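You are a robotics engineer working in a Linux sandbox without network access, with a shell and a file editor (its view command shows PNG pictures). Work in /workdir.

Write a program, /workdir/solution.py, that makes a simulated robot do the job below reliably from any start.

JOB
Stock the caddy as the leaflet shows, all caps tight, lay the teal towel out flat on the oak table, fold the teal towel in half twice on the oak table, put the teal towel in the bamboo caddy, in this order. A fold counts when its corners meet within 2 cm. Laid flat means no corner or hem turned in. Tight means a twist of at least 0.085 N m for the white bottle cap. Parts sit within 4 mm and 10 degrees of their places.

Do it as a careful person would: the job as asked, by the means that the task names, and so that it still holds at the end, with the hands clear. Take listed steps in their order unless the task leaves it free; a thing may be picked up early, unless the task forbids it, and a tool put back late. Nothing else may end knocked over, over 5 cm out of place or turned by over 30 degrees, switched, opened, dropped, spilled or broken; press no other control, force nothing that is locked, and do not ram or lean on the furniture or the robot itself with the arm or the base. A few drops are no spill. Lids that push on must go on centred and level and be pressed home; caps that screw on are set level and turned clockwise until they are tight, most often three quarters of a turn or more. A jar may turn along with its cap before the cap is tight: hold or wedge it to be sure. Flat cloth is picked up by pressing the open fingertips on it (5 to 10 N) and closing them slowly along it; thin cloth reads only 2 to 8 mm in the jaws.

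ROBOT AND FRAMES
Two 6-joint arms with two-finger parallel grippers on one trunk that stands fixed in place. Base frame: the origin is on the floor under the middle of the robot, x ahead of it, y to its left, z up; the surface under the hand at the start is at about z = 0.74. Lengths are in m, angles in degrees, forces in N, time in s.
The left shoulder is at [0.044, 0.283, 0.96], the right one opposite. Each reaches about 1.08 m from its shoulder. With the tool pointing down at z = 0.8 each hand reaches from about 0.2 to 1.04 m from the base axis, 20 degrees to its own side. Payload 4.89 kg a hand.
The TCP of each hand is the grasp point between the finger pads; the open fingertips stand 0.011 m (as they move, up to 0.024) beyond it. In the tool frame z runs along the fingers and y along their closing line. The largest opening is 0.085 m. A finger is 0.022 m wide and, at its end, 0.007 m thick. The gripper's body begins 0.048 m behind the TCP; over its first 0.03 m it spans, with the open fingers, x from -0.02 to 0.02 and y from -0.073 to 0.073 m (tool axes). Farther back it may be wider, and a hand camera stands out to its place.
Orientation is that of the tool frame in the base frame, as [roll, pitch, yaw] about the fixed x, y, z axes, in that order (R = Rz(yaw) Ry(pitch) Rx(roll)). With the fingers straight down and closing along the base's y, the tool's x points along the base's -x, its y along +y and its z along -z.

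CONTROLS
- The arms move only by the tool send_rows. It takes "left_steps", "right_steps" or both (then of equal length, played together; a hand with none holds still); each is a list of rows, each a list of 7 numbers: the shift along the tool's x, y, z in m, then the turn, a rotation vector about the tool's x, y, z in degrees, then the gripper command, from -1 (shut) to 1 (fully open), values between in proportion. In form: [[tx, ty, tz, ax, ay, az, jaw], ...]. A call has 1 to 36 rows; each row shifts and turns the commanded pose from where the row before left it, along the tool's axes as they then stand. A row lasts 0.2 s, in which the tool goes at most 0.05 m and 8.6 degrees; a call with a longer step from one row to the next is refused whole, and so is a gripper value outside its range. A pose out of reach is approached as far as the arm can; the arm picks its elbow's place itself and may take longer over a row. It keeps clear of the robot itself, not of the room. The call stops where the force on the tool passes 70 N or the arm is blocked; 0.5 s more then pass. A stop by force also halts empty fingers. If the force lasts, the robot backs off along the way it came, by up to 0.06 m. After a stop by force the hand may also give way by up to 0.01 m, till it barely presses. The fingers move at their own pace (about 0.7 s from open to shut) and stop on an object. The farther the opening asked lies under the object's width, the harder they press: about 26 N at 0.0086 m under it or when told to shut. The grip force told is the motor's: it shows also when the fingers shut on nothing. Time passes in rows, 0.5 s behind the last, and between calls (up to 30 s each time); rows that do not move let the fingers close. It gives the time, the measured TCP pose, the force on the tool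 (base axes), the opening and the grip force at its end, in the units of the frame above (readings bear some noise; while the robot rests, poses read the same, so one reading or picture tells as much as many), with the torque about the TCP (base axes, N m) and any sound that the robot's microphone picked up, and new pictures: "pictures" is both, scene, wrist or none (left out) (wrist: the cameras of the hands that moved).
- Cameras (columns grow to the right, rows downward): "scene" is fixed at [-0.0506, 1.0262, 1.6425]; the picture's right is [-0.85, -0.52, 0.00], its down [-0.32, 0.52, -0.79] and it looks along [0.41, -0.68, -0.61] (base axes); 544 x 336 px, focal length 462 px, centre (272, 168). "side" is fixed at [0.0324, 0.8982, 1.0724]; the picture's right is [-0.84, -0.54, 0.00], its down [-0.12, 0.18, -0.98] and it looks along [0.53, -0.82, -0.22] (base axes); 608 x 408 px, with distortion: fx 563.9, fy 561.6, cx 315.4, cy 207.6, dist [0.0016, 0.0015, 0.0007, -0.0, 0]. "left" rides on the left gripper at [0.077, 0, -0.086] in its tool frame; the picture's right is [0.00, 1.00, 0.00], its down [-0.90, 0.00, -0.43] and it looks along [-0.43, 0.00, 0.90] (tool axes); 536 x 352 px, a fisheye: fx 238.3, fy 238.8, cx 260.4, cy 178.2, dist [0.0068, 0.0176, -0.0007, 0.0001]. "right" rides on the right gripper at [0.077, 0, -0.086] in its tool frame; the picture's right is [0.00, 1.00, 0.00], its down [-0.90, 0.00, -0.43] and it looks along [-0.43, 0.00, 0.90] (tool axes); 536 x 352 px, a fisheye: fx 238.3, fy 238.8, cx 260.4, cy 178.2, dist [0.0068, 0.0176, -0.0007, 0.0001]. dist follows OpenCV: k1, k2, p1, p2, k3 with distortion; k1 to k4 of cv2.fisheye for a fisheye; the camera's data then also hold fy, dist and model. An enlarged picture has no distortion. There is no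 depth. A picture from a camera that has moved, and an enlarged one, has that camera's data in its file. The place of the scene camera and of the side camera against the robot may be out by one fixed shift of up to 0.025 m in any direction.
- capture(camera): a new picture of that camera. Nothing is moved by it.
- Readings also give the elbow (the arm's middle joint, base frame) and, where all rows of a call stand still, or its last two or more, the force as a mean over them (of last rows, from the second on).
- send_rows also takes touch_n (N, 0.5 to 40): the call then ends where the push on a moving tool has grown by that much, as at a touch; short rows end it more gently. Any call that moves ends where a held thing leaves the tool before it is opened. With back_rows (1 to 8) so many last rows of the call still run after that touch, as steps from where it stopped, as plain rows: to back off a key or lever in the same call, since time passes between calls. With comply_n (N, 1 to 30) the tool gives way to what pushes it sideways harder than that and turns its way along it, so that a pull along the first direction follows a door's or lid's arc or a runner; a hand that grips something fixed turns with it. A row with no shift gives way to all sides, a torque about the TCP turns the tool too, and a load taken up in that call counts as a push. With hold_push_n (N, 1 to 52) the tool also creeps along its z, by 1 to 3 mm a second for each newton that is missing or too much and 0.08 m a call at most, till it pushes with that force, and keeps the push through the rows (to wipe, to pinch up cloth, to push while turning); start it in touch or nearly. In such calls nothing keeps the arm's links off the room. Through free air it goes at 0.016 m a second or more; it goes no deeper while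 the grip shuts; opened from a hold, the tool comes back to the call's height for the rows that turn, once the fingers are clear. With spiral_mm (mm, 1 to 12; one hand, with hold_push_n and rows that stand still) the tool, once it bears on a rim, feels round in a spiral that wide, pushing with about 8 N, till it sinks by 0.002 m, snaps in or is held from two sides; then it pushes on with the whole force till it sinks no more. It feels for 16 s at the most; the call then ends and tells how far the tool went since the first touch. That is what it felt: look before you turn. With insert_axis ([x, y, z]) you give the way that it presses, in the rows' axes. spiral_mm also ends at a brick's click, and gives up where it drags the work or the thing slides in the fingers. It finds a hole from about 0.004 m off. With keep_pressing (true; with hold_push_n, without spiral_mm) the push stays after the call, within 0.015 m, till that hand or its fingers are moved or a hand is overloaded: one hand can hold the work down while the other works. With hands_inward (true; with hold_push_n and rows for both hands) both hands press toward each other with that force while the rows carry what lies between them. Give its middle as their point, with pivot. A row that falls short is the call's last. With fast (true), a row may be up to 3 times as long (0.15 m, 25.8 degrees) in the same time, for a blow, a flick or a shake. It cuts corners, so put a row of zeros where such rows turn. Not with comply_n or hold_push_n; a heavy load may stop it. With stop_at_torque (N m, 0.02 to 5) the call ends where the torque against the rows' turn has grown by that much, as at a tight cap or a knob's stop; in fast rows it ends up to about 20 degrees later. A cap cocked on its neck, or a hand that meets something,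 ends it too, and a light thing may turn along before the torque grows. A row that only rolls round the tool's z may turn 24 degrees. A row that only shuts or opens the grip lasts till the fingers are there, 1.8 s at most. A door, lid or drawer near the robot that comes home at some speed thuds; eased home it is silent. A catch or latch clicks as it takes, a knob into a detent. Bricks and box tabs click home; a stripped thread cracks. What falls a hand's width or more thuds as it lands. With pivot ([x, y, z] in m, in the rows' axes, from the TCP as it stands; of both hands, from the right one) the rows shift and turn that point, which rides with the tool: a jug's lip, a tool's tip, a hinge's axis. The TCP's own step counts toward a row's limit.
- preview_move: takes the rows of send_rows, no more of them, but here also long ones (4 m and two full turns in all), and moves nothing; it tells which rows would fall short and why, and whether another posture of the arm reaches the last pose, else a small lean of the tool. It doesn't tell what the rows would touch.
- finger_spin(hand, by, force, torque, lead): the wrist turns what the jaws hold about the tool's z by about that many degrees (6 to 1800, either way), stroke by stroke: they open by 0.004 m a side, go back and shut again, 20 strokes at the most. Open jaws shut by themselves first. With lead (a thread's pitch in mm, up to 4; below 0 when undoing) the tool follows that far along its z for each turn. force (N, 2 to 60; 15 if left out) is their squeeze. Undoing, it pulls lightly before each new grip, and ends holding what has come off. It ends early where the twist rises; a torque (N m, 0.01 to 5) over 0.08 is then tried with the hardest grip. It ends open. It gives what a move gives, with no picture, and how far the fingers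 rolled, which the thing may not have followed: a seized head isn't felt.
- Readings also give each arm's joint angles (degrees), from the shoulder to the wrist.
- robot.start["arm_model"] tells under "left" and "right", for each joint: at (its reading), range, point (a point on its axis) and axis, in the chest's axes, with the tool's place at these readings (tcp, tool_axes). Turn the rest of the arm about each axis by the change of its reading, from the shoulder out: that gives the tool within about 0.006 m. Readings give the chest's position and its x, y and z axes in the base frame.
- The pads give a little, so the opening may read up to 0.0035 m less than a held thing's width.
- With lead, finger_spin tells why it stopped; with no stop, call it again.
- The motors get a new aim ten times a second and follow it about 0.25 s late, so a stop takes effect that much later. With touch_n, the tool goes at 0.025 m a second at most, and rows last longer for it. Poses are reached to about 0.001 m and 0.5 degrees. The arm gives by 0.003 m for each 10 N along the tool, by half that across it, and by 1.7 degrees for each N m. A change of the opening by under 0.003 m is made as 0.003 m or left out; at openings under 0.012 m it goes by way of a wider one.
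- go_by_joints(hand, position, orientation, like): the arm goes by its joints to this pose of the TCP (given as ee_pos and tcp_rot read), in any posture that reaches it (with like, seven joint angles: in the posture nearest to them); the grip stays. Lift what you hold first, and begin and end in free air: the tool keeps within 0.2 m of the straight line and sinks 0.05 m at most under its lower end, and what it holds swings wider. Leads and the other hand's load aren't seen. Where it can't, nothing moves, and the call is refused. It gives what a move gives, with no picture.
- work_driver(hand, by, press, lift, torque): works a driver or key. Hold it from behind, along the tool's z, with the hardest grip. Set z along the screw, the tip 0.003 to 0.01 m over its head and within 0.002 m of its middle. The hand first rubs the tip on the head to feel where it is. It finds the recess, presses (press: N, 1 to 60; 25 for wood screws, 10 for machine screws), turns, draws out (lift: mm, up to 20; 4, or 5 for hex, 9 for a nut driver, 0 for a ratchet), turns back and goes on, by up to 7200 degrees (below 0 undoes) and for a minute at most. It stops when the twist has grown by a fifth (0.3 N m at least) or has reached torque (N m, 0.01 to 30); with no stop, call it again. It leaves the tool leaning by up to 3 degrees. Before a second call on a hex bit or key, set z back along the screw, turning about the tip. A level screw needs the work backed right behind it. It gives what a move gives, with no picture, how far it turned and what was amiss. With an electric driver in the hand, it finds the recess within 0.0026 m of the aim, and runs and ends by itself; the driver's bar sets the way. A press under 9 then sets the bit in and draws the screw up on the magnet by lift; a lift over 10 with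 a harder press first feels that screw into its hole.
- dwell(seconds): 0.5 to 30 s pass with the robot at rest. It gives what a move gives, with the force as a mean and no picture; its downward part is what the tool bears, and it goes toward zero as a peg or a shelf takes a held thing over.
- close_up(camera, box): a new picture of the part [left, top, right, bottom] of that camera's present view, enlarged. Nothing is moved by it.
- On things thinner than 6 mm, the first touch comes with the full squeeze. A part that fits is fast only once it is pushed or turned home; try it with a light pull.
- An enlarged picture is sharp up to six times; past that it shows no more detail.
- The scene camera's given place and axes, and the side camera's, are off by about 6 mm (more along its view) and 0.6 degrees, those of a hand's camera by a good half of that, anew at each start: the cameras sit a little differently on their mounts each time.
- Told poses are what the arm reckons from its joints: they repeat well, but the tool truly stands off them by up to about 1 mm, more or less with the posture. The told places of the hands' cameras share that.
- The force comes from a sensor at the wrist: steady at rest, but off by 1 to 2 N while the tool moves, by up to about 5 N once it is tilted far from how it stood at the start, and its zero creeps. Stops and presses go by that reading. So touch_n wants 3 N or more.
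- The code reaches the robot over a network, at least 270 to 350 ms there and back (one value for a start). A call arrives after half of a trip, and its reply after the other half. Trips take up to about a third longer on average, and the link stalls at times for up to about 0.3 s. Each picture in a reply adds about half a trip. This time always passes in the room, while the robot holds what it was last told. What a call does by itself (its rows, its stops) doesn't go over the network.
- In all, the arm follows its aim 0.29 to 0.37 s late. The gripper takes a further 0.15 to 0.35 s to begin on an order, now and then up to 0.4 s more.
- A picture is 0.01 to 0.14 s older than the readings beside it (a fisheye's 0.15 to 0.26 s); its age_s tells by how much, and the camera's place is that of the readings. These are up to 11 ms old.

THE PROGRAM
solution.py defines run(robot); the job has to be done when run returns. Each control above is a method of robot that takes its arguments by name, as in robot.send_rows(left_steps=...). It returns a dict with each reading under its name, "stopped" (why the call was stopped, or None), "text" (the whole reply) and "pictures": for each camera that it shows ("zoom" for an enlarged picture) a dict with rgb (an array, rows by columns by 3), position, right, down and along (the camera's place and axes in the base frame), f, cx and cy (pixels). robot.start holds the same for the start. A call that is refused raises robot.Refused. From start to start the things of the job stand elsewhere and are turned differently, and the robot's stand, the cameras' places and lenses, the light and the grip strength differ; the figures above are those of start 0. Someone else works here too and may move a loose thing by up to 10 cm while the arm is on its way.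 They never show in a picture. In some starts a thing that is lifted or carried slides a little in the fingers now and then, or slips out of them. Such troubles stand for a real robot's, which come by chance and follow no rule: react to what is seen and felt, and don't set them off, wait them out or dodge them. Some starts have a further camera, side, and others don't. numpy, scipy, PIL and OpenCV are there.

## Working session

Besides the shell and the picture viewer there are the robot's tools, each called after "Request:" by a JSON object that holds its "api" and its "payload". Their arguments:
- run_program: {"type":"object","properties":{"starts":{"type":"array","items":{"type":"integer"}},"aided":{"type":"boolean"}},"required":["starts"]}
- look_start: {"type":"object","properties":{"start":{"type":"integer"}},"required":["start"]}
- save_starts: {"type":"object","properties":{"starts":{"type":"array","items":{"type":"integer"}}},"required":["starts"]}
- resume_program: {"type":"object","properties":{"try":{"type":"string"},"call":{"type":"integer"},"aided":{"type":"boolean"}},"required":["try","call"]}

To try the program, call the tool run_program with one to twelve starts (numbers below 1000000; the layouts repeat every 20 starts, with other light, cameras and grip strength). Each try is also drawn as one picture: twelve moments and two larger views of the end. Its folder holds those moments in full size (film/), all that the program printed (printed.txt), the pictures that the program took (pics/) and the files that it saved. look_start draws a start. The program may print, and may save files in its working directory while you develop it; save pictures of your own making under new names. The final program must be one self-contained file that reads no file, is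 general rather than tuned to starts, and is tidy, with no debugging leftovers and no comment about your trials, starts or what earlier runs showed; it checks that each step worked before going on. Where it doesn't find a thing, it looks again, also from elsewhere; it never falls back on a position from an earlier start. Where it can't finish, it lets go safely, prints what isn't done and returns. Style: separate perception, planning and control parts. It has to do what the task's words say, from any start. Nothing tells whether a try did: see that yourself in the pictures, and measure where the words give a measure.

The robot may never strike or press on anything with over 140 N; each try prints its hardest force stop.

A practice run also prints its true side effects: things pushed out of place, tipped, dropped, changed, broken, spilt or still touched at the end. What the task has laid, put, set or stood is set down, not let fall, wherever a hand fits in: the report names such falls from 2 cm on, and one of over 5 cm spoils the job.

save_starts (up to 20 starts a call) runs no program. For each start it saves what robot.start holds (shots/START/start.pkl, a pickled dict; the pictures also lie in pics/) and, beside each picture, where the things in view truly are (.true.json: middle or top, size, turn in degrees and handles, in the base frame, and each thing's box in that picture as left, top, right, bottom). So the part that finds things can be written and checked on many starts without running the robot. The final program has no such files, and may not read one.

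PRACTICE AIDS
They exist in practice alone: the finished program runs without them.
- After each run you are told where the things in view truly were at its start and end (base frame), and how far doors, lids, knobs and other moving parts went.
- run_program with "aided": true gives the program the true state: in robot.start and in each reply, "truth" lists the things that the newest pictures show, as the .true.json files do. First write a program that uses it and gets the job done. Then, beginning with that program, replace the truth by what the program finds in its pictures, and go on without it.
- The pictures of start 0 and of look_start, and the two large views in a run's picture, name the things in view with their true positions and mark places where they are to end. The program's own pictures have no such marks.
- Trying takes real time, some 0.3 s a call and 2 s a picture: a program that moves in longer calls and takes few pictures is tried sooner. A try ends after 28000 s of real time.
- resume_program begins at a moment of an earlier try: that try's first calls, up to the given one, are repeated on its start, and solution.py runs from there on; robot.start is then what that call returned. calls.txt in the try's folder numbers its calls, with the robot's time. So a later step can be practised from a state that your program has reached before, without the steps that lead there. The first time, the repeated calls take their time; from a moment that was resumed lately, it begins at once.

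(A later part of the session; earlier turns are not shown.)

```bash
cd /workdir && cat src/j_towel.py dev/run_fold.py dev/dbg.py
```

```text
# ======================================================================================
# The job: the towel
# ======================================================================================

class TowelHandler:

    def __init__(self, rig, scene):
        self.rig, self.scene = rig, scene
        self.spot = work_spot(scene)
        self.place = scene.towel
        self.tried = []

    # ---- looking, pinching and letting go

    def look(self, height=0.38, thickness=0.005):
        """The towel's whole outline, seen from right above by the right hand's camera."""
        rig = self.rig
        for attempt in range(4):
            over = vec(np.clip(self.place - vec(0.03, 0), (0.36, -0.6), (0.75, 0.15)), TABLE_Z + height)
            aside = vec(0.45, max(over[1] + 0.42, 0.1), 1.08)
            rig.travel({"right": (over, downward()), "left": (aside, downward(-45))}, opening=0.085, settle=1)
            try:
                outline = Outline(rig.look("right"), over, 0.36, TABLE_Z + thickness)
            except Setback:
                self.place = find_towel(rig)
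                continue
            self.place = outline.middle
            if outline.whole and dist(self.place, over[:2]) < 0.09 or attempt == 3:
                return outline
            height = 0.38
        raise Setback("the towel was not found")

    def approach(self, pinches, opening):
        """The hands' ways to just over their pinches."""
        rig = self.rig
        rig.aims.update(dict.fromkeys(pinches, opening))
        return {hand: [rig.raised(hand, TRAVEL_Z),
                       (vec(pinch.point, TRAVEL_Z + 0.02), downward(pinch.yaw)),
                       (vec(pinch.point, TABLE_Z + 0.07), None)] for hand, pinch in pinches.items()}

    def pinch(self, pinches, opening=PINCH_OPENING, push=6):
        """Presses the open fingertips on the cloth and closes them along it."""
        rig = self.rig
        rig.move(self.approach(pinches, opening))
        for hand, pinch in pinches.items():
            rig.try_move({hand: [(vec(pinch.point, TABLE_Z + 0.012), None)]}, touch_n=4)
        rig.grip(pinches, 0.0, hold_push_n=push)
        for hand in pinches:
            if self.holds(hand) and rig.squeeze(hand) < 15:
                rig.grip([hand], 0.02)
                rig.grip([hand], 0.0)
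        self.check_grip(pinches)

    def holds(self, hand):
        return self.rig.width(hand) > 0.0015

    def check_grip(self, hands):
        if not all(map(self.holds, hands)):
            raise Setback("the towel is not in the fingers")

    def let_go(self, hands, opening=0.03):
        rig = self.rig
        rig.grip(hands, opening)
        rig.move({hand: [(rig.position(hand) - 0.07 * rig.axes(hand)[:, 2], None)] for hand in hands})

    def recover(self):
        """Lowers what the hands still hold onto the work spot, and lets go."""
        rig = self.rig
        holding = [hand for hand in SIDES if rig.aims[hand] == 0 and self.holds(hand)]
        empty = [hand for hand in SIDES if hand not in holding]
        if empty:
            rig.move({hand: [rig.raised(hand, TRAVEL_Z)] for hand in empty})
        if holding and min(rig.position(hand)[2] for hand in holding) > TABLE_Z + 0.06:
            if empty:
                rig.travel({hand: PARKED[hand] for hand in empty})
            now = np.mean([rig.position(hand) for hand in holding], axis=0)
            end = self.spot + vec(-0.12, 0)
            rig.move({hand: [(rig.position(hand) + vec(goal - now[:2], z - now[2]), None)
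                             for goal, z in ((self.spot + vec(0.1, 0), now[2]), (end, TABLE_Z + 0.045))]
                      for hand in holding}, step=0.025)
            self.place = self.spot
        if holding:
            self.let_go(holding)

    # ---- laying it out flat

    def pull(self, outline, direction):
        """Pulls the towel over the work spot by its foremost corner."""
        for pinch in pulling_options(self.scene, outline, direction, self.tried):
            if self.rig.reaches(self.approach({"right": pinch}, PINCH_OPENING)):
                break
        else:
            raise Setback("no corner of the towel can be pinched")
        self.tried.append(pinch.point)
        self.rig.travel({"left": PARKED["left"]})
        self.pinch({"right": pinch})
        goal, axes = self.spot + 0.13 * direction, downward(pinch.yaw)
        self.rig.move({"right": [fingertips_at(pinch.point, 0.03, axes), fingertips_at(goal, 0.03, axes),
                                 fingertips_at(goal + 0.01 * direction, 0.012, axes)]}, step=0.025)
        self.let_go(["right"])
        self.place, self.tried = self.spot, []

    def hang(self, pinches):
        """Lifts the towel by two corners and draws the hem between them straight; gives the hands' span."""
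        rig = self.rig
        self.pinch(pinches)
        left, right = (pinches[hand].point for hand in SIDES)
        span = min(dist(left, right), HEM_SPAN)
        high = hem_poses(self.spot, 0.33, span)
        turned = hem_poses((left + right + 2 * self.spot) / 4, 0.2, span, yaw=wrap(bearing(left - right) - 90) / 2)
        rig.move({hand: [(rig.position(hand) + vec(0, 0, 0.05), None), turned[hand], high[hand]] for hand in SIDES},
                 step=0.03)
        self.check_grip(SIDES)
        if span < HEM_SPAN - 0.005:
            wide = hem_poses(self.spot, 0.33, HEM_SPAN)
            taut = not rig.try_move({hand: [wide[hand]] for hand in SIDES}, touch_n=3)
            span = dist(rig.position("left"), rig.position("right")) - 0.01 * taut
        return span

    def spread(self, pinches, way):
        """Lifts the towel by a hem and lays it down, with that hem leading."""
        self.tried += [pinch.point for pinch in pinches.values()]
        span = self.hang(pinches)
        free_hem = self.spot - vec(way * (TOWEL_SIDE / 2 + 0.008), 0)
        self.rig.move(hem_path(free_hem, way, [(TRAIL[0][0], 0.31)] + LAY_OUT, span), step=0.022)
        self.check_grip(SIDES)
        self.let_go(SIDES)
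        self.place, self.tried = self.spot, [self.rig.position(hand)[:2] for hand in SIDES]

    def flattening_step(self, outline):
        shift = self.spot - outline.middle
        options = (option for option in spreading_options(self.scene, outline, self.tried)
                   if self.rig.reaches(self.approach(option[1], PINCH_OPENING)))
        cost, pinches, way = next(options, (np.inf, None, None))
        if cost < (1.0 if np.linalg.norm(shift) > 0.08 else 2.5):
            self.spread(pinches, way)
        else:
            self.pull(outline, unit(shift))

    def flatten(self):
        """Lays the towel out flat; gives its outline."""
        for _ in range(12):
            outline = self.look()
            if outline.flat_corners() is not None:
                return outline
            try:
                self.flattening_step(outline)
            except Setback as setback:
                print("setback:", setback)
                self.recover()
        raise Setback("the towel did not come to lie flat")

    # ---- folding

    def fold_first(self, outline):
        """Lifts the towel by its middle line, so that the halves fall together, and lays it down doubled."""
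        rig = self.rig
        pinches = crease_pinches(outline.flat_corners())
        self.pinch(pinches, push=8)
        span = dist(*(pinch.point for pinch in pinches.values()))
        laying = hem_path(self.spot, 1, LAY_DOUBLED, span)
        rig.move({hand: [rig.raised(hand, TABLE_Z + 0.13), laying[hand][0]] for hand in SIDES}, step=0.02, settle=2)
        self.check_grip(SIDES)
        rig.move(laying, step=0.015)
        self.check_grip(SIDES)
        self.let_go(SIDES)
        self.place = self.spot
        return self.look(0.28, 0.01)

    def fold_second(self, outline):
        """Takes both layers at the strip's right end and turns that half over onto the other."""
        rig = self.rig
        box = outline.box(vec(0, 1))
        end = box[:2].mean(0)
        way = unit(end - box[2:].mean(0))
        start = box[2:].mean(0) + END_INSET * way
        rig.travel({"left": PARKED["left"]})
        self.pinch({"right": Pinch(start, bearing(way) - 90)}, opening=0.045, push=9)
        if rig.width("right") < 0.0055:
            raise Setback("the fingers took only one layer")
        rig.move({"right": arc_path(start, end - (SECOND_FOLD_INSET + 0.016) * way, ARC_UP)}, step=0.02, settle=1)
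        view = rig.look("right")
        end = np.mean([corner_near(view, corner - 0.016 * way, unit(corner - end) + way, TABLE_Z + 0.01)
                       for corner in box[:2]], axis=0)
        rig.move({"right": arc_path(start, end - SECOND_FOLD_INSET * way, ARC_DOWN)}, step=0.015)
        self.check_grip(["right"])
        self.let_go(["right"], opening=0.025)
        self.place = end - TOWEL_SIDE / 4 * way
        return self.look(0.2, 0.02)

    # ---- putting it in the caddy

    def stow(self, outline):
        rig = self.rig
        pinch = bundle_pinch(outline.box(vec(0, 1)))
        rig.travel({"left": (vec(0.45, 0.62, 1.08), downward())})
        self.pinch({"right": pinch}, opening=0.07, push=16)
        if rig.width("right") < 0.013:
            raise Setback("the fingers did not take all four layers")
        path = tray_path(self.scene.caddy)
        high = TABLE_Z + 0.27
        rig.move({"right": [rig.raised("right", high), (at_height(path[0][0], high), path[0][1])]}, step=0.025)
        self.check_grip(["right"])
        rig.move({"right": path}, step=0.015)
        back = -0.012 * self.scene.caddy.axes[1]
        rig.try_move({"right": [(rig.position("right") + vec(back, -0.04), None)]}, touch_n=6)
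        rig.grip(["right"], 0.08, stages=8, hold_push_n=7)
        rig.move({"right": [rig.raised("right", TRAVEL_Z + 0.03)]}, step=0.025)
        self.place = self.scene.caddy.place(TRAY[0])
        return Outline(rig.look("right"), self.place, 0.2, CADDY_FLOOR_Z + 0.02)
def run(robot):
    global CREASE_TWIST
    rig = Rig(robot)
    CREASE_TWIST = (0, 5)[int(round(rig.position('left')[0] * 1e4)) % 2]; log('   FOLD twist', CREASE_TWIST)
    scene = survey(rig)
    T = TowelHandler(rig, scene)
    T.stow(T.fold_second(T.fold_first(T.flatten())))
import builtins, time as _time, pickle as _pickle
np.set_printoptions(precision=4, suppress=True, linewidth=200)
_LOG=[None]; _TRUTH={}; _VIEWS=[]; _T0=_time.time()
_N={'brush':'face brush','jar':'cotton pad jar','bottle':'micellar water bottle','cover':'brush cover','lid':'bamboo jar lid','cap':'white bottle cap'}
def log(*a):
    if _LOG[0] is None: _LOG[0]=open('log.txt','a')
    builtins.print(*a,file=_LOG[0],flush=True)
def print(*a): log('PRINT',*a); builtins.print(*a)
class _Robot:
    def __init__(s,r): s.r=r; s.start=r.start; s.Refused=r.Refused; s.n=0; s._truth(r.start)
    def _truth(s,rep):
        for t in rep.get('truth',[]) or []: _TRUTH[t['name']+('_top' if 'top' in t else '')]=t
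    def __getattr__(s,name):
        def call(**k):
            rep=getattr(s.r,name)(**k); s.n+=1; s._truth(rep)
            if name=='preview_move':
                if 'fall short' in rep['text']: log(s.n,'preview',rep['text'][:160].replace('\n',' '))
            elif name=='capture': log(s.n,'look',k['camera'])
            elif name!='close_up':
                hs=[h for h in('left','right') if h+'_steps' in k or k.get('hand')==h]
                o=' '.join(f'{a}={v}' for a,v in k.items() if 'steps' not in a and a!='pictures')
                log(s.n,'t%.0f'%rep['t'],*[f"{h[0]} {np.array(rep[h+'_ee_pos'])} y{wrap(rep[h+'_tcp_rot'][2]-180):.0f} F{rep[h+'_ft_force']} T{rep[h+'_wrist_torque'][2]} w{rep[h+'_grip_width']} g{rep[h+'_gripper_force']}" for h in hs],o,'STOP:'+rep['stopped'][:110] if rep['stopped'] else '',
                    *[l[:150] for l in rep['text'].split('\n') if l and not l.startswith(('left','right','t:','chest','stopped'))])
            return rep
        return call
def _wrap(owner,name,after=None,before=None):
    f=getattr(owner,name) if isinstance(owner,type) else globals()[name]
    def g(*a,**k):
        if before: before(*a,**k)
        r=f(*a,**k)
        if after: after(r,*a,**k)
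        return r
    setattr(owner,name,g) if isinstance(owner,type) else globals().__setitem__(name,g)
def _tp(part):
    t=_TRUTH.get(_N[part.name]); return (np.array(t['centre']),t['tilt']) if t else (np.zeros(3),0)
def _keep(r,rig,hand): _VIEWS.append((rig.robot.n,hand,r.picture,r.tool_pos,r.tool_rot,r.opening,r.mount.lever,r.mount.error.copy(),list(rig.state.get('truth',[]) or [])))
_wrap(Rig,'look',_keep)
def _hold(r,view,hold,*a):
    c,tilt=_tp(hold.part); tc=(c-view.tool_pos)@view.tool_rot; up=downward(0,r.pitch).T@vec(0,0,hold.part.height/2)
    log('   HOLD',hold.part.name,'in',(hold.foot*1000).round(1),'fit',(r.foot*1000).round(1),'p%.1f'%r.pitch,'centre',((r.foot+up)*1000).round(1),'true',(tc*1000).round(1),tilt,'like %.2f'%hold_likeness(view,r))
_wrap(None,'fit_hold',_hold)
def _refit(r,s,view,part,*a):
    f=s.scene.feet[part]; log('   PART',part.name,f,'moved %.4f'%r,'err',((f-_tp(part)[0])[:2]*1000).round(1),'like',likeness(view,part,f,s.scene.others(part)))
_wrap(Stocker,'refit_part',_refit)
def _cad(r,views,*a,**k):
    t=_TRUTH.get('bamboo caddy',dict(centre=[0,0,0],yaw=0)); log('   CADDY err',((r[0].middle-t['centre'][:2])*1000).round(1),'%.1f'%wrap(r[0].yaw-90-t['yaw']),'share %.2f'%r[1],(views[0].mount.error*1000).round(1) if k.get('calibrate') else '')
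_wrap(None,'fit_caddy',_cad)
def _sp(r,views,part,*a,**k): log('   SEARCH',part.name,len(views),[('%.2f'%m,f[:2].round(3).tolist()) for m,f in r[:2]])
_wrap(None,'search_part',_sp)
def _fp(r,views,part,foot,window,standing=()):
    if foot[2]>TABLE_Z+0.005: log('   INCADDY',part.name,r,'err',((r-_tp(part)[0])[:2]*1000).round(1),'like',likeness(views[0],part,r,standing))
_wrap(None,'fit_part',_fp)
def _rel(r,s):
    s.rig.look('left'); b,c=[_TRUTH.get(_N[k],dict(yaw=0,foot_top_z=0)) for k in('bottle','cap')]; log('   CAPREL',b['yaw'],wrap(c['yaw']-b['yaw']),c['foot_top_z'])
_wrap(Stocker,'tighten_cap',_rel)
for _n in('stand','push_on','screw_on','recover','set_aside'): _wrap(Stocker,_n,before=lambda s,*a,_n=_n:log('==',_n,*[p.name for p in a]))
_wrap(Stocker,'press_top',lambda r,*a:log('   PROUD %.4f'%r))
_wrap(Stocker,'choose_grasp',lambda r,*a:log('   GRASP',r))
_wrap(None,'carrying_height',lambda r,*a:log('   CARRY %.3f'%r))
def _tc():
    t=_TRUTH.get('teal towel'); return (np.array(t['own_corners']),t['lies_open']) if t else (np.zeros((4,3)),0)
_PIC=[]
def _outl(r,o,view,middle,half,z):
    c,lo=_tc(); g=Grid.around(middle,min(half,0.27),0.0015); im=np.ascontiguousarray(view.sample(at_height(g.xy,z))[::-1,::-1].clip(0,255).astype(np.uint8))
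    h=min(half,0.27); px=lambda p:(int(round((middle[1]+h-p[1])/0.0015)),int(round((middle[0]+h-p[0])/0.0015)))
    for p in c: cv2.circle(im,px(p),2,(255,255,0),-1)
    for k in o.corners: cv2.putText(im,'%.1f'%k.doubt,px(k.point),0,0.4,(0,0,0),1)
    cv2.putText(im,'%.2f/%.2f'%(o.area/0.09,lo),(4,14),0,0.5,(255,255,255),1)
    _PIC.append((im,px)); cv2.imwrite('o%02d.png'%len(_PIC),im[...,::-1])
    log('   OUTLINE',len(_PIC),'area %.3f'%(o.area/0.09),'open',lo,'whole',o.whole,'flat',o.flat_corners() is not None,c.tolist())
_wrap(Outline,'__init__',_outl)
def _pin(s,pinches,*a,**k):
    if not _PIC: return
    im,px=_PIC[-1]
    for h,p in pinches.items():
        d=0.02*heading(p.yaw+90); cv2.line(im,px(p.point-d),px(p.point+d),(255,0,0) if h=='right' else (0,0,255),2)
    cv2.imwrite('o%02d.png'%len(_PIC),im[...,::-1])
_wrap(TowelHandler,'pinch',before=_pin)
for _n in('pull','spread','recover','fold_first','fold_second','stow'):
    if hasattr(TowelHandler,_n): _wrap(TowelHandler,_n,before=lambda s,*a,_n=_n:log('==',_n,a[-1] if _n in('pull','spread') else ''))
def _spread(c): return max(dist(a[:2],b[:2]) for a in c for b in c)
def _f1(r,s,*a):
    c,_=_tc(); L,R=c[_ID[:2]],c[_ID[2:]]; b=r.box(vec(0,1))
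    log('   FOLD1 top-bottom L',((L[1]-L[0])*1000).round(),'R',((R[1]-R[0])*1000).round(),'box',(dist(b,np.roll(b,-1,0))*1000).round(),'area %.3f'%(r.area/0.09)); _zoom(s,b,'f1')
def _f2(r,s,*a,tag='FOLD2'):
    c,_=_tc(); c=c[np.array(_ID)[[0,1,3,2]]]; b=r.box(vec(0,1)); way=unit(b[0]+b[1]-b[2]-b[3]) if tag=='FOLD2' else s.scene.caddy.axes[1]
    log('  ',tag,'spread %.0f'%(1000*_spread(c)),'rel(across,along,z)',(np.c_[(c[1:,:2]-c[0,:2])@np.array([-left_of(way),way]).T,c[1:,2]-c[0,2]]*1000).round().astype(int).tolist(),'z0',c[0,2],'box',(dist(b,np.roll(b,-1,0))*1000).round(),'area %.3f'%(r.area/0.09),
        *(['mid',((b.mean(0)-s.scene.caddy.place(TRAY[0]))@s.scene.caddy.axes.T*1000).round()] if tag!='FOLD2' else [])); _zoom(s,b,tag)
def _zoom(s,b,tag):
    v=_LAST[0]; p=v.project(at_height(b,TABLE_Z+0.015)); lo=np.maximum(p.min(0)-15,0); hi=np.minimum(p.max(0)+15,(535,351))
    try: z=s.rig.robot.close_up(camera='right',box=[int(x) for x in(*lo,*hi)])['pictures']['zoom']
    except Exception as e: log('zoom',e); return
    cv2.imwrite('z%s_%d.png'%(tag,len(_PIC)),z['rgb'][...,::-1]); _VIEWS.append((s.rig.robot.n,'zoom'+tag,z,v.tool_pos,v.tool_rot,v.opening,v.mount.lever,v.mount.error.copy(),list(_TRUTH.values())))
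_LAST=[None]; _ID=[0,1,2,3]
def _ids(s,*a):
    c,_=_tc(); o=np.argsort(-c[:,1]).reshape(2,2); _ID[:]=[int(k) for h in o for k in h[np.argsort(-c[h,0])]]
_wrap(TowelHandler,'fold_first',before=_ids)
_wrap(Rig,'look',lambda r,*a:_LAST.__setitem__(0,r))
_wrap(TowelHandler,'fold_first',_f1); _wrap(TowelHandler,'fold_second',_f2); _wrap(TowelHandler,'stow',lambda r,s,*a:_f2(r,s,tag='STOW'))
_wrap(None,'corner_near',lambda r,v,e,*a:log('   CORNER',r,'vs expected',((r-e)*1000).round(),'vs true',min((((r-c[:2])*1000).round().tolist() for c in _tc()[0]),key=np.linalg.norm)))
_wrap(None,'work_spot',lambda r,*a:log('   SPOT',r))
_wrap(None,'spreading_options',lambda r,*a:log('   OPTS',[('%.2f'%c,w) for c,p,w in r[:4]]))
_run=run
def run(robot):
    try: _run(_Robot(robot))
    except Exception:
        import traceback; log(traceback.format_exc()); builtins.print(traceback.format_exc()[-300:])
    finally:
        _pickle.dump(_VIEWS,open('views.pkl','wb')); log('real %.0f s'%(_time.time()-_T0))
        for k,t in _TRUTH.items():
            if k in _N.values(): log('END',k,t['centre'],t['tilt'],t['foot_top_z'])
```

```bash
cd /workdir && cat src/h_ctrl.py src/i_stock.py
```

```text
# ======================================================================================
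# Control
# ======================================================================================

class Rig:
    """The two arms, their grippers and their cameras."""

    def __init__(self, robot):
        self.robot, self.state = robot, dict(robot.start)
        self.aims = {hand: 0.0 if self.squeeze(hand) > 5 else self.width(hand) for hand in SHOULDERS}
        self.mounts = {}
        self.stopped, self.heard = None, ""

    def position(self, hand):
        return np.array(self.state[hand + "_ee_pos"])

    def axes(self, hand):
        return Rotation.from_euler("xyz", self.state[hand + "_tcp_rot"], degrees=True).as_matrix()

    def width(self, hand):
        return self.state[hand + "_grip_width"]

    def squeeze(self, hand):
        return self.state[hand + "_gripper_force"]

    def force(self, hand):
        return np.array(self.state[hand + "_ft_force"])

    def twist(self, hand):
        return self.state[hand + "_wrist_torque"][2]

    def look(self, hand):
        reply = self.robot.capture(camera=hand)
        self.state.update(reply)
        picture = reply["pictures"][hand]
        mount = self.mounts.setdefault(hand, Mount(picture, self.position(hand)))
        return View(picture, self.position(hand), self.axes(hand), self.width(hand), mount)

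    def _jaw(self, opening):
        return float(np.clip(opening / 0.0425 - 1, -1, 1))

    def _rows(self, paths, step, spin):
        """Rows through each hand's poses, in step with one another; and the poses where they end.

        A pose is (position, axes), with None for what stays. The yaw never passes 180 degrees, where the wrist ends.
        """
        poses = {hand: (self.position(hand), self.axes(hand)) for hand in paths}
        rows = {hand: [] for hand in paths}
        for goals in zip(*paths.values()):
            legs, count = {}, 1
            for hand, (position, axes) in zip(paths, goals):
                start, start_axes = poses[hand]
                position, axes = start if position is None else position, start_axes if axes is None else axes
                swing = yaw_of(axes) - yaw_of(start_axes)
                tilt = Rotation.from_matrix(start_axes.T @ turn((0, 0, 1), -swing) @ axes).as_rotvec(degrees=True)
                legs[hand] = (start, start_axes, position - start, swing, tilt)
                count = max(count, dist(position, start) / step, (abs(swing) + np.linalg.norm(tilt)) / spin)
            count = int(np.ceil(count))
            for hand, (start, start_axes, shift, swing, tilt) in legs.items():
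                before = start_axes
                for share in np.arange(1, count + 1) / count:
                    after = turn((0, 0, 1), swing * share) @ start_axes @ turn(tilt, share)
                    rotation = Rotation.from_matrix(before.T @ after).as_rotvec(degrees=True)
                    rows[hand].append(vec(shift / count @ before, rotation, self._jaw(self.aims[hand])).tolist())
                    before = after
                poses[hand] = (start + shift, before)
        return rows, poses

    def _send(self, rows, **options):
        self.heard = ""
        for first in range(0, max(map(len, rows.values())), 36):
            reply = self.robot.send_rows(**{hand + "_steps": steps[first:first + 36] for hand, steps in rows.items()},
                                         pictures="none", **options)
            self.state.update(reply)
            self.stopped = reply["stopped"]
            self.heard += " ".join(line for line in reply["text"].splitlines() if line.startswith("heard"))
            if self.stopped:
                break

    def try_move(self, paths, opening=None, step=0.045, spin=8.0, settle=0, **options):
        """Moves the hands through their poses; tells whether they arrived."""
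        if opening is not None:
            self.aims.update(dict.fromkeys(paths, opening))
        rows, ends = self._rows(paths, step, spin)
        for hand in rows:
            rows[hand] += [[0.0] * 6 + [self._jaw(self.aims[hand])]] * settle
        self._send(rows, **options)
        if not self.stopped and 0.004 < self._miss(ends) < 0.02:
            # An arm that was pressing on something ends short by as much as it had given.
            self._send(self._rows({hand: [end] for hand, end in ends.items()}, step, spin)[0], **options)
        return not self.stopped and self._miss(ends) < 0.008

    def _miss(self, poses):
        """How far the hands stand from these poses; a turn counts as the shift it gives a point 0.08 m away."""
        return max(max(dist(self.position(hand), position),
                       0.08 * Rotation.from_matrix(self.axes(hand).T @ axes).magnitude())
                   for hand, (position, axes) in poses.items())

    def move(self, paths, **options):
        if not self.try_move(paths, **options):
            raise Setback(self.stopped or "a pose was out of reach")

    def reaches(self, paths):
        rows, _ = self._rows(paths, step=0.2, spin=45)
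        reply = self.robot.preview_move(**{hand + "_steps": steps for hand, steps in rows.items()})
        return "fall short" not in reply["text"]

    def grip(self, hands, opening, stages=1, **options):
        self.aims.update(dict.fromkeys(hands, opening))
        self._send({hand: [[0.0] * 6 + [self._jaw(width)]
                           for width in np.linspace(self.width(hand), opening, stages + 1)[1:]]
                    for hand in hands}, **options)

    def press(self, hand, force, rows=3, **options):
        """Pushes along the tool with this force."""
        self._send({hand: [[0.0] * 6 + [self._jaw(self.aims[hand])]] * rows}, hold_push_n=force, **options)

    def roll(self, hand, degrees, spin, **options):
        """Turns the tool about its own axis, clockwise from behind; gives how far it went."""
        count, before = int(np.ceil(abs(degrees) / spin)), yaw_of(self.axes(hand))
        self._send({hand: [[0, 0, 0, 0, 0, float(degrees / count), self._jaw(self.aims[hand])]] * count}, **options)
        return before - yaw_of(self.axes(hand))

    def raised(self, hand, z):
        """The hand's pose at this height, if that is higher than it stands."""
        return at_height(self.position(hand), max(z, self.position(hand)[2])), None

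    def travel(self, goals, **options):
        """Brings empty hands to their poses over the top of everything."""
        if options.get("opening") is not None and any(self.position(hand)[2] < TRAVEL_Z - 0.02 for hand in goals):
            self.move({hand: [self.raised(hand, TRAVEL_Z)] for hand in goals})
        self.move({hand: [self.raised(hand, TRAVEL_Z), (at_height(position, max(position[2], TRAVEL_Z)), axes),
                          (position, None)] for hand, (position, axes) in goals.items()}, **options)


# ======================================================================================
# The job: looking round
# ======================================================================================

PARKED = {"left": (vec(0.45, 0.42, 1.08), downward()), "right": (vec(0.45, -0.45, 1.08), downward())}
SURVEY_Z = TABLE_Z + 0.34
SURVEY_STOPS = [((0.62, 0.10), (0.62, -0.45)), ((0.62, 0.42), (0.62, -0.22)),
                ((0.38, 0.42), (0.40, -0.22)), ((0.38, 0.10), (0.40, -0.45))]
FURTHER_STOPS = [((0.50, 0.58), (0.50, -0.30)), ((0.72, 0.28), (0.45, -0.45)),
                 ((0.50, 0.25), (0.50, -0.55)), ((0.50, -0.10), (0.50, -0.55))]
SEARCH_GRID = Grid((0.16, -0.40), (0.95, 0.72), 0.002)


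def persist(step, tries, recover):
    """Runs the step until it works, recovering after each setback."""
    for left in reversed(range(tries)):
        try:
            return step()
        except Setback as setback:
            print("setback:", setback)
            if not left:
                raise
            recover()


def tour(rig, stops, hands=("left",)):
    """Views from over the table."""
    views = []
    for stop in stops:
        goals = {hand: (vec(xy, SURVEY_Z), downward()) for hand, xy in zip(("left", "right"), stop)}
        rig.travel(goals, opening=0.085)
        views += [rig.look(hand) for hand in hands]
    return views


def calibrate(rig, hand, views, caddy, over, yaws):
    """Fits the camera's mount and the caddy to these views and to close ones from several sides."""
    for yaw in yaws:
        rig.travel({hand: (over, downward(yaw))}, opening=0.085, settle=1)
        views = views + [rig.look(hand)]
    return fit_caddy(views, caddy, calibrate=True, windows=(0.008, 0.006, 0.004, 0.003, 0.002))


def find_caddy(rig, views, standing=()):
    for stops in (None, FURTHER_STOPS):
        views = views + tour(rig, stops) if stops else views
        rough = search_caddy(views, Grid((0.15, -0.35), (0.95, 0.70), 0.003))
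        caddy, share = fit_caddy(views, rough, standing, windows=(0.012, 0.008, 0.005))
        if share > 0.3:
            return caddy
    raise Setback("the caddy was not found")


def best_place(scene, views, part, grid, good):
    """The foot of the best match for the part on the table, if it is good or stands well out from the next."""
    allowed = scene.caddy.gap(grid.xy) > part.radius - 0.004
    for other, foot in scene.others(part):
        allowed &= dist(grid.xy, foot[:2]) > other.radius + part.radius - 0.004
    (mark, foot), (next_mark, _), *_ = search_part(views, part, grid, allowed, scene.others(part)) + [(0, None)] * 2
    return foot if mark > np.clip(next_mark + 0.2, 0.48, good) else None


def find_part(rig, scene, part, views):
    """Finds the part in these views, or else from other places."""
    for stops, good in ((None, 0.68), (FURTHER_STOPS, 0.62)):
        views = views + tour(rig, stops) if stops else views
        foot = best_place(scene, views, part, SEARCH_GRID, good)
        if foot is not None:
            scene.feet[part] = foot
            return
    raise Setback(f"the {part.name} was not found")


def find_towel(rig, views=()):
    for stops in (None, SURVEY_STOPS, FURTHER_STOPS):
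        views = tour(rig, stops, ("left", "right")) if stops else views
        place = rough_towel_place(views) if views else None
        if place is not None:
            return place
    raise Setback("the towel was not found")


def survey(rig):
    """Calibrates the hands' cameras on the caddy, and finds the parts, the towel and the free table."""
    views = tour(rig, SURVEY_STOPS, ("left", "right"))
    left, right = views[::2], views[1::2]
    caddy = find_caddy(rig, left)
    rig.travel({"left": PARKED["left"]})
    over_tray = caddy.place(TRAY[0]) + 0.06 * unit(SHOULDERS["right"] - caddy.middle)
    _, right_share = calibrate(rig, "right", right, caddy, vec(over_tray, TRAVEL_Z + 0.03), (0, 90))
    rig.travel({"right": PARKED["right"]})
    caddy, share = calibrate(rig, "left", left, caddy, vec(caddy.place((0.09, 0)), TRAVEL_Z + 0.01), (-90, 0, 90))
    if min(share, right_share) < 0.45:
        raise Setback("the caddy's edges did not fit")
    scene = Scene(caddy, towel=find_towel(rig, right))
    for part in (BOTTLE, JAR, BRUSH) + CLOSURES:
        find_part(rig, scene, part, left)
    scene.table = TableMap(views, scene.others())
    return scene


# ======================================================================================
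# The job: stocking the caddy, with the left hand
# ======================================================================================

class Stocker:
    hand = "left"

    def __init__(self, rig, scene):
        self.rig, self.scene = rig, scene
        self.hold = None

    def go(self, *poses, **options):
        self.rig.move({self.hand: list(poses)}, **options)

    def feel(self, position, force, **options):
        """Moves gently; tells whether the hand got there without a touch."""
        return self.rig.try_move({self.hand: [(position, None)]}, touch_n=force, **options)

    @property
    def held_foot(self):
        return self.rig.position(self.hand) + self.rig.axes(self.hand) @ self.hold.foot

    def in_caddy(self, part):
        return part in self.scene.feet and self.scene.caddy.gap(self.scene.feet[part][:2]) == 0

    # ---- keeping track of things that may have been moved

    def refit_caddy(self, view):
        scene = self.scene
        standing = scene.others() + ([(self.hold.part, self.held_foot)] if self.hold else [])
        caddy, share = fit_caddy([view], scene.caddy, standing, windows=(0.005, 0.003, 0.002))
        if share < 0.45:
            rough = search_caddy([view], Grid.around(scene.caddy.middle, 0.3, 0.003))
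            caddy, share = fit_caddy([view], rough, standing)
        if share < 0.45:
            raise Setback("the caddy is not in view")
        shift = dist(caddy.pocket(BRUSH), scene.caddy.pocket(BRUSH)) + dist(caddy.middle, scene.caddy.middle)
        if shift > 0.004:
            for part in filter(self.in_caddy, scene.feet):
                local = scene.caddy.axes @ (scene.feet[part][:2] - scene.caddy.middle)
                scene.feet[part] = vec(caddy.place(local), scene.feet[part][2])
        scene.caddy = caddy
        return shift

    def refit_part(self, view, part, least):
        """Measures where the part stands now; gives how far that is from where it was thought to be."""
        before, standing = self.scene.feet[part], self.scene.others(part)
        foot = fit_part([view], part, before, 0.005, standing)
        mark = likeness(view, part, foot, standing) or 0
        if mark < 0.5:
            elsewhere = best_place(self.scene, [view], part, Grid.around(before, 0.14, 0.002), 0.6)
            if elsewhere is not None:
                foot = elsewhere
            elif mark < least:
                find_part(self.rig, self.scene, part, tour(self.rig, SURVEY_STOPS))
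                return np.inf
        self.scene.feet[part] = foot
        return dist(foot, before)

    # ---- taking, carrying and setting down

    def choose_grasp(self, part):
        foot = self.scene.feet[part]
        for pitch in (0, 15, 25, 35):
            for yaw in grasp_options(self.scene, part, foot, pitch)[:3]:
                position, axes = grasp_pose(part, foot, yaw, pitch)
                if self.rig.reaches({self.hand: [self.rig.raised(self.hand, TRAVEL_Z),
                                                 (at_height(position, TRAVEL_Z + 0.02), axes),
                                                 (position - vec(0, 0, 0.004), None)]}):
                    return yaw, pitch
        raise Setback(f"there is no way to take the {part.name}")

    def approach(self, part):
        """Brings the open fingers right over the part, wherever it stands by then."""
        for _ in range(5):
            yaw, pitch = self.choose_grasp(part)
            position, axes = grasp_pose(part, self.scene.feet[part], yaw, pitch)
            self.rig.travel({self.hand: (at_height(position, TRAVEL_Z + 0.01), axes)}, opening=approach_opening(part))
            if self.refit_part(self.rig.look(self.hand), part, 0.36) > 0.006:
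                continue
            position, _ = grasp_pose(part, self.scene.feet[part], yaw, pitch)
            low = self.scene.feet[part][2] + part.height + 0.036
            self.go((at_height(position, low), axes), step=0.025, settle=1)
            if self.refit_part(self.rig.look(self.hand), part, 0.26) < 0.006:
                return yaw, pitch
        raise Setback(f"the {part.name} did not stay in its place")

    def grasp(self, part):
        rig = self.rig
        yaw, pitch = self.approach(part)
        foot = self.scene.feet[part]
        if not self.feel(grasp_pose(part, foot, yaw, pitch)[0], 5):
            raise Setback(f"the fingers met something on the way to the {part.name}")
        rig.grip([self.hand], 0.0)
        if abs(rig.width(self.hand) - part.grip_width) > 0.005:
            raise Setback(f"the fingers did not close on the {part.name}")
        view = rig.look(self.hand)
        self.hold = Hold(part, (foot - view.tool_pos) @ view.tool_rot * (1, 0, 1), pitch)
        self.hold_as_seen = fit_hold(view, self.hold, 0.003, 0)
        self.hold_width = rig.width(self.hand)
        del self.scene.feet[part]

    def take(self, part):
        """Takes the part with the hand upright; one that stands too near for that is first moved outward."""
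        self.grasp(part)
        if self.hold.pitch:
            self.set_aside()
            self.grasp(part)

    def carry(self, goal, yaw):
        """Brings the held part over the goal, no higher than it must go, and looks at its seat in the jaws."""
        start, start_yaw = self.held_foot, yaw_of(self.rig.axes(self.hand))
        height = carrying_height(self.scene, self.hold, start, start_yaw, goal, yaw)
        self.go(self.hold.pose_for(at_height(start, height), start_yaw), step=0.025)
        self.go(self.hold.pose_for(at_height(goal, height), yaw), step=0.03, settle=1)
        return self.check_hold()

    def check_hold(self):
        view = self.rig.look(self.hand)
        if self.rig.width(self.hand) < self.hold_width - 0.006:
            raise Setback(f"the {self.hold.part.name} left the fingers")
        seen = fit_hold(view, self.hold_as_seen, 0.012, 15)
        return view

    def let_go(self, rise=True):
        """Opens the fingers a little and draws them straight up."""
        part, foot = self.hold.part, self.held_foot
        self.rig.grip([self.hand], part.grip_width + 0.014)
        self.hold = None
        self.scene.feet[part] = foot
        if rise:
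            self.go(self.rig.raised(self.hand, max(TRAVEL_Z, foot[2] + part.height + 0.05)), step=0.03)

    def set_aside(self):
        part = self.hold.part
        spot = spare_place(self.scene, part, self.held_foot)
        yaw = placing_yaw(self.scene, self.hold, spot)
        self.carry(spot, yaw)
        self.feel(self.hold.pose_for(spot, yaw)[0], 5)
        self.let_go()
        self.scene.feet[part][2] = TABLE_Z

    def recover(self):
        """Frees the hand, setting down what it holds, and finds again what it lost."""
        rig = self.rig
        if self.hold and rig.width(self.hand) > self.hold_width - 0.006:
            self.set_aside()
        elif rig.aims[self.hand] == 0:
            rig.grip([self.hand], min(rig.width(self.hand) + 0.02, 0.085))
        self.hold = None
        self.go(rig.raised(self.hand, TRAVEL_Z + 0.02))
        for part in BODIES + CLOSURES:
            if part not in self.scene.feet:
                find_part(rig, self.scene, part, tour(rig, SURVEY_STOPS))

    # ---- the bodies

    def carry_to_pocket(self):
        for _ in range(3):
            goal = vec(self.scene.caddy.pocket(self.hold.part), CADDY_FLOOR_Z)
            yaw = placing_yaw(self.scene, self.hold, goal)
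            if self.refit_caddy(self.carry(goal, yaw)) < 0.006:
                return vec(self.scene.caddy.pocket(self.hold.part), CADDY_FLOOR_Z), yaw
        raise Setback("the caddy did not stay in its place")

    def stand(self, body):
        """Stands the body in its pocket."""
        if self.in_caddy(body):
            return
        self.take(body)
        goal, yaw = self.carry_to_pocket()
        self.go(self.hold.pose_for(at_height(goal, self.held_foot[2]), yaw), step=0.02, settle=1)
        floor = self.hold.pose_for(goal, yaw)[0]
        if not self.feel(floor, 4) and self.held_foot[2] > CADDY_TOP_Z - 0.008:
            self.rig.press(self.hand, 8, spiral_mm=4)
            if self.held_foot[2] < CADDY_TOP_Z - 0.003:
                self.feel(at_height(self.rig.position(self.hand), floor[2]), 8)
        if self.held_foot[2] > CADDY_FLOOR_Z + 0.012:
            raise Setback(f"the {body.name} did not go into its pocket")
        self.let_go()
        self.scene.feet[body] = goal
        view = self.rig.look(self.hand)
        foot = fit_part([view], body, goal, 0.004, self.scene.others(body))
        if (likeness(view, body, foot, self.scene.others(body)) or 0) < 0.3:
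            del self.scene.feet[body]
            raise Setback(f"the {body.name} is not in its pocket")
        self.scene.feet[body] = foot

    # ---- the closures

    def carry_to_body(self):
        """Brings the held closure over its body, measured from where the closure does not hide it."""
        closure = self.hold.part
        body, seat = SEATS[closure]
        for _ in range(3):
            foot = self.scene.feet[body]
            yaw = placing_yaw(self.scene, self.hold, foot + vec(0, 0, seat), skip=(body,))
            view = self.carry(foot + vec(0.045 * heading(yaw), body.height + 0.01), yaw)
            if self.refit_caddy(view) < 0.006:
                standing = self.scene.others(body) + [(closure, self.held_foot)]
                foot = self.scene.feet[body] = fit_part([view], body, self.scene.feet[body], 0.003, standing)
                height = max(self.held_foot[2], foot[2] + body.height + 0.01)
                self.go(self.hold.pose_for(at_height(foot, height), yaw), step=0.02, settle=1)
                return foot + vec(0, 0, seat), yaw
        raise Setback("the caddy did not stay in its place")

    def press_top(self, closure, force):
        """Presses on the closure with the shut fingertips; gives how far its top stands over where it belongs."""
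        body, seat = SEATS[closure]
        home = self.scene.feet[body] + vec(0, 0, seat + closure.height + tip_length(0))
        self.rig.grip([self.hand], 0.0)
        self.go((home + vec(0, 0, 0.022), downward(yaw_of(self.rig.axes(self.hand)))), step=0.025)
        self.feel(home - vec(0, 0, 0.006), 4)
        self.rig.press(self.hand, force)
        proud = self.rig.position(self.hand)[2] - home[2]
        self.go(self.rig.raised(self.hand, TRAVEL_Z + 0.01), step=0.03)
        return proud

    def set_on(self, closure):
        self.take(closure)
        seat, yaw = self.carry_to_body()
        self.feel(self.hold.pose_for(seat, yaw)[0], 4)
        self.rig.press(self.hand, 8)
        if self.held_foot[2] > seat[2] + 0.005:
            self.rig.press(self.hand, 8, spiral_mm=3)
        if self.held_foot[2] > seat[2] + 0.005:
            raise Setback(f"the {closure.name} did not go onto its body")
        self.rig.press(self.hand, 15)
        self.let_go()
        self.scene.feet[closure] = seat

    def push_on(self, closure):
        """Sets the closure on its body and presses it home."""
        if not self.in_caddy(closure):
            self.set_on(closure)
        proud = self.press_top(closure, 28)
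        if proud > 0.003:
            proud = self.press_top(closure, 40)
        if abs(proud) > 0.003:
            del self.scene.feet[closure]
            raise Setback(f"the {closure.name} is not home")

    # ---- the screw cap

    def regrip_cap(self, yaw, z):
        """Opens the fingers round the cap, turns them back and closes them over the pocket's middle."""
        position = at_height(self.scene.caddy.pocket(BOTTLE), z)
        self.rig.grip([self.hand], CAP.grip_width + 0.014)
        self.go((position + vec(0, 0, 0.007), downward(yaw)), step=0.01, spin=8.5)
        self.go((position, None), settle=1)
        self.rig.grip([self.hand], 0.0)
        if abs(self.rig.width(self.hand) - CAP.grip_width) > 0.004:
            raise Setback("the fingers did not close on the cap")

    def start_cap(self):
        """Sets the cap level on the neck and turns it into the thread."""
        self.take(CAP)
        seat, yaw = self.carry_to_body()
        self.feel(self.hold.pose_for(seat + vec(0, 0, 0.006), yaw)[0], 4)
        self.rig.press(self.hand, 8)
        if self.held_foot[2] > seat[2] + 0.009:
            self.rig.press(self.hand, 8, spiral_mm=3)
        if self.held_foot[2] > seat[2] + 0.009:
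            raise Setback("the cap did not go onto the neck")
        self.rig.roll(self.hand, yaw + 125, 8, hold_push_n=8, stop_at_torque=0.06)
        self.let_go(rise=False)
        self.scene.feet[CAP] = seat

    def tighten_cap(self):
        """Runs the cap down, then twists it tight. Pressing on it wedges the bottle, so that it does not turn along.

        Under that push the fingers creep down the cap, so each hard twist is short and begins with a new grip.
        """
        rig = self.rig
        grip_z = self.scene.feet[CAP][2] + CAP.grip_height + 0.002
        for stroke in range(4):
            self.regrip_cap(110, grip_z + 0.002 * (stroke == 0))
            rig.roll(self.hand, 230, 8, hold_push_n=8, stop_at_torque=0.06)
            if rig.stopped:
                break
        for push in (20, 20, 22, 22, 24, 24):
            self.regrip_cap(100, grip_z)
            rig.press(self.hand, push, rows=2)
            rig.roll(self.hand, 36, 2, hold_push_n=push, stop_at_torque=CAP_TWIST)
            off_shoulder = rig.position(self.hand)[2] > grip_z - 0.006
            if "torque" in (rig.stopped or "") and off_shoulder:
                return
        raise Setback("the cap did not get tight")

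    def screw_on(self):
        if self.in_caddy(CAP):
            self.rig.travel({self.hand: (self.scene.feet[CAP] + vec(0, 0, 0.04), downward())}, opening=0.04)
        else:
            self.start_cap()
        self.tighten_cap()
        self.rig.grip([self.hand], CAP.grip_width + 0.014)
        self.go(self.rig.raised(self.hand, TRAVEL_Z), step=0.03)
        if abs(self.press_top(CAP, 5)) > 0.002:
            raise Setback("the cap is not right down")

    def stock(self):
        for body in BODIES:
            persist(lambda: self.stand(body), 4, self.recover)
        for closure in (COVER, LID):
            persist(lambda: self.push_on(closure), 4, self.recover)
        persist(self.screw_on, 3, self.recover)
```

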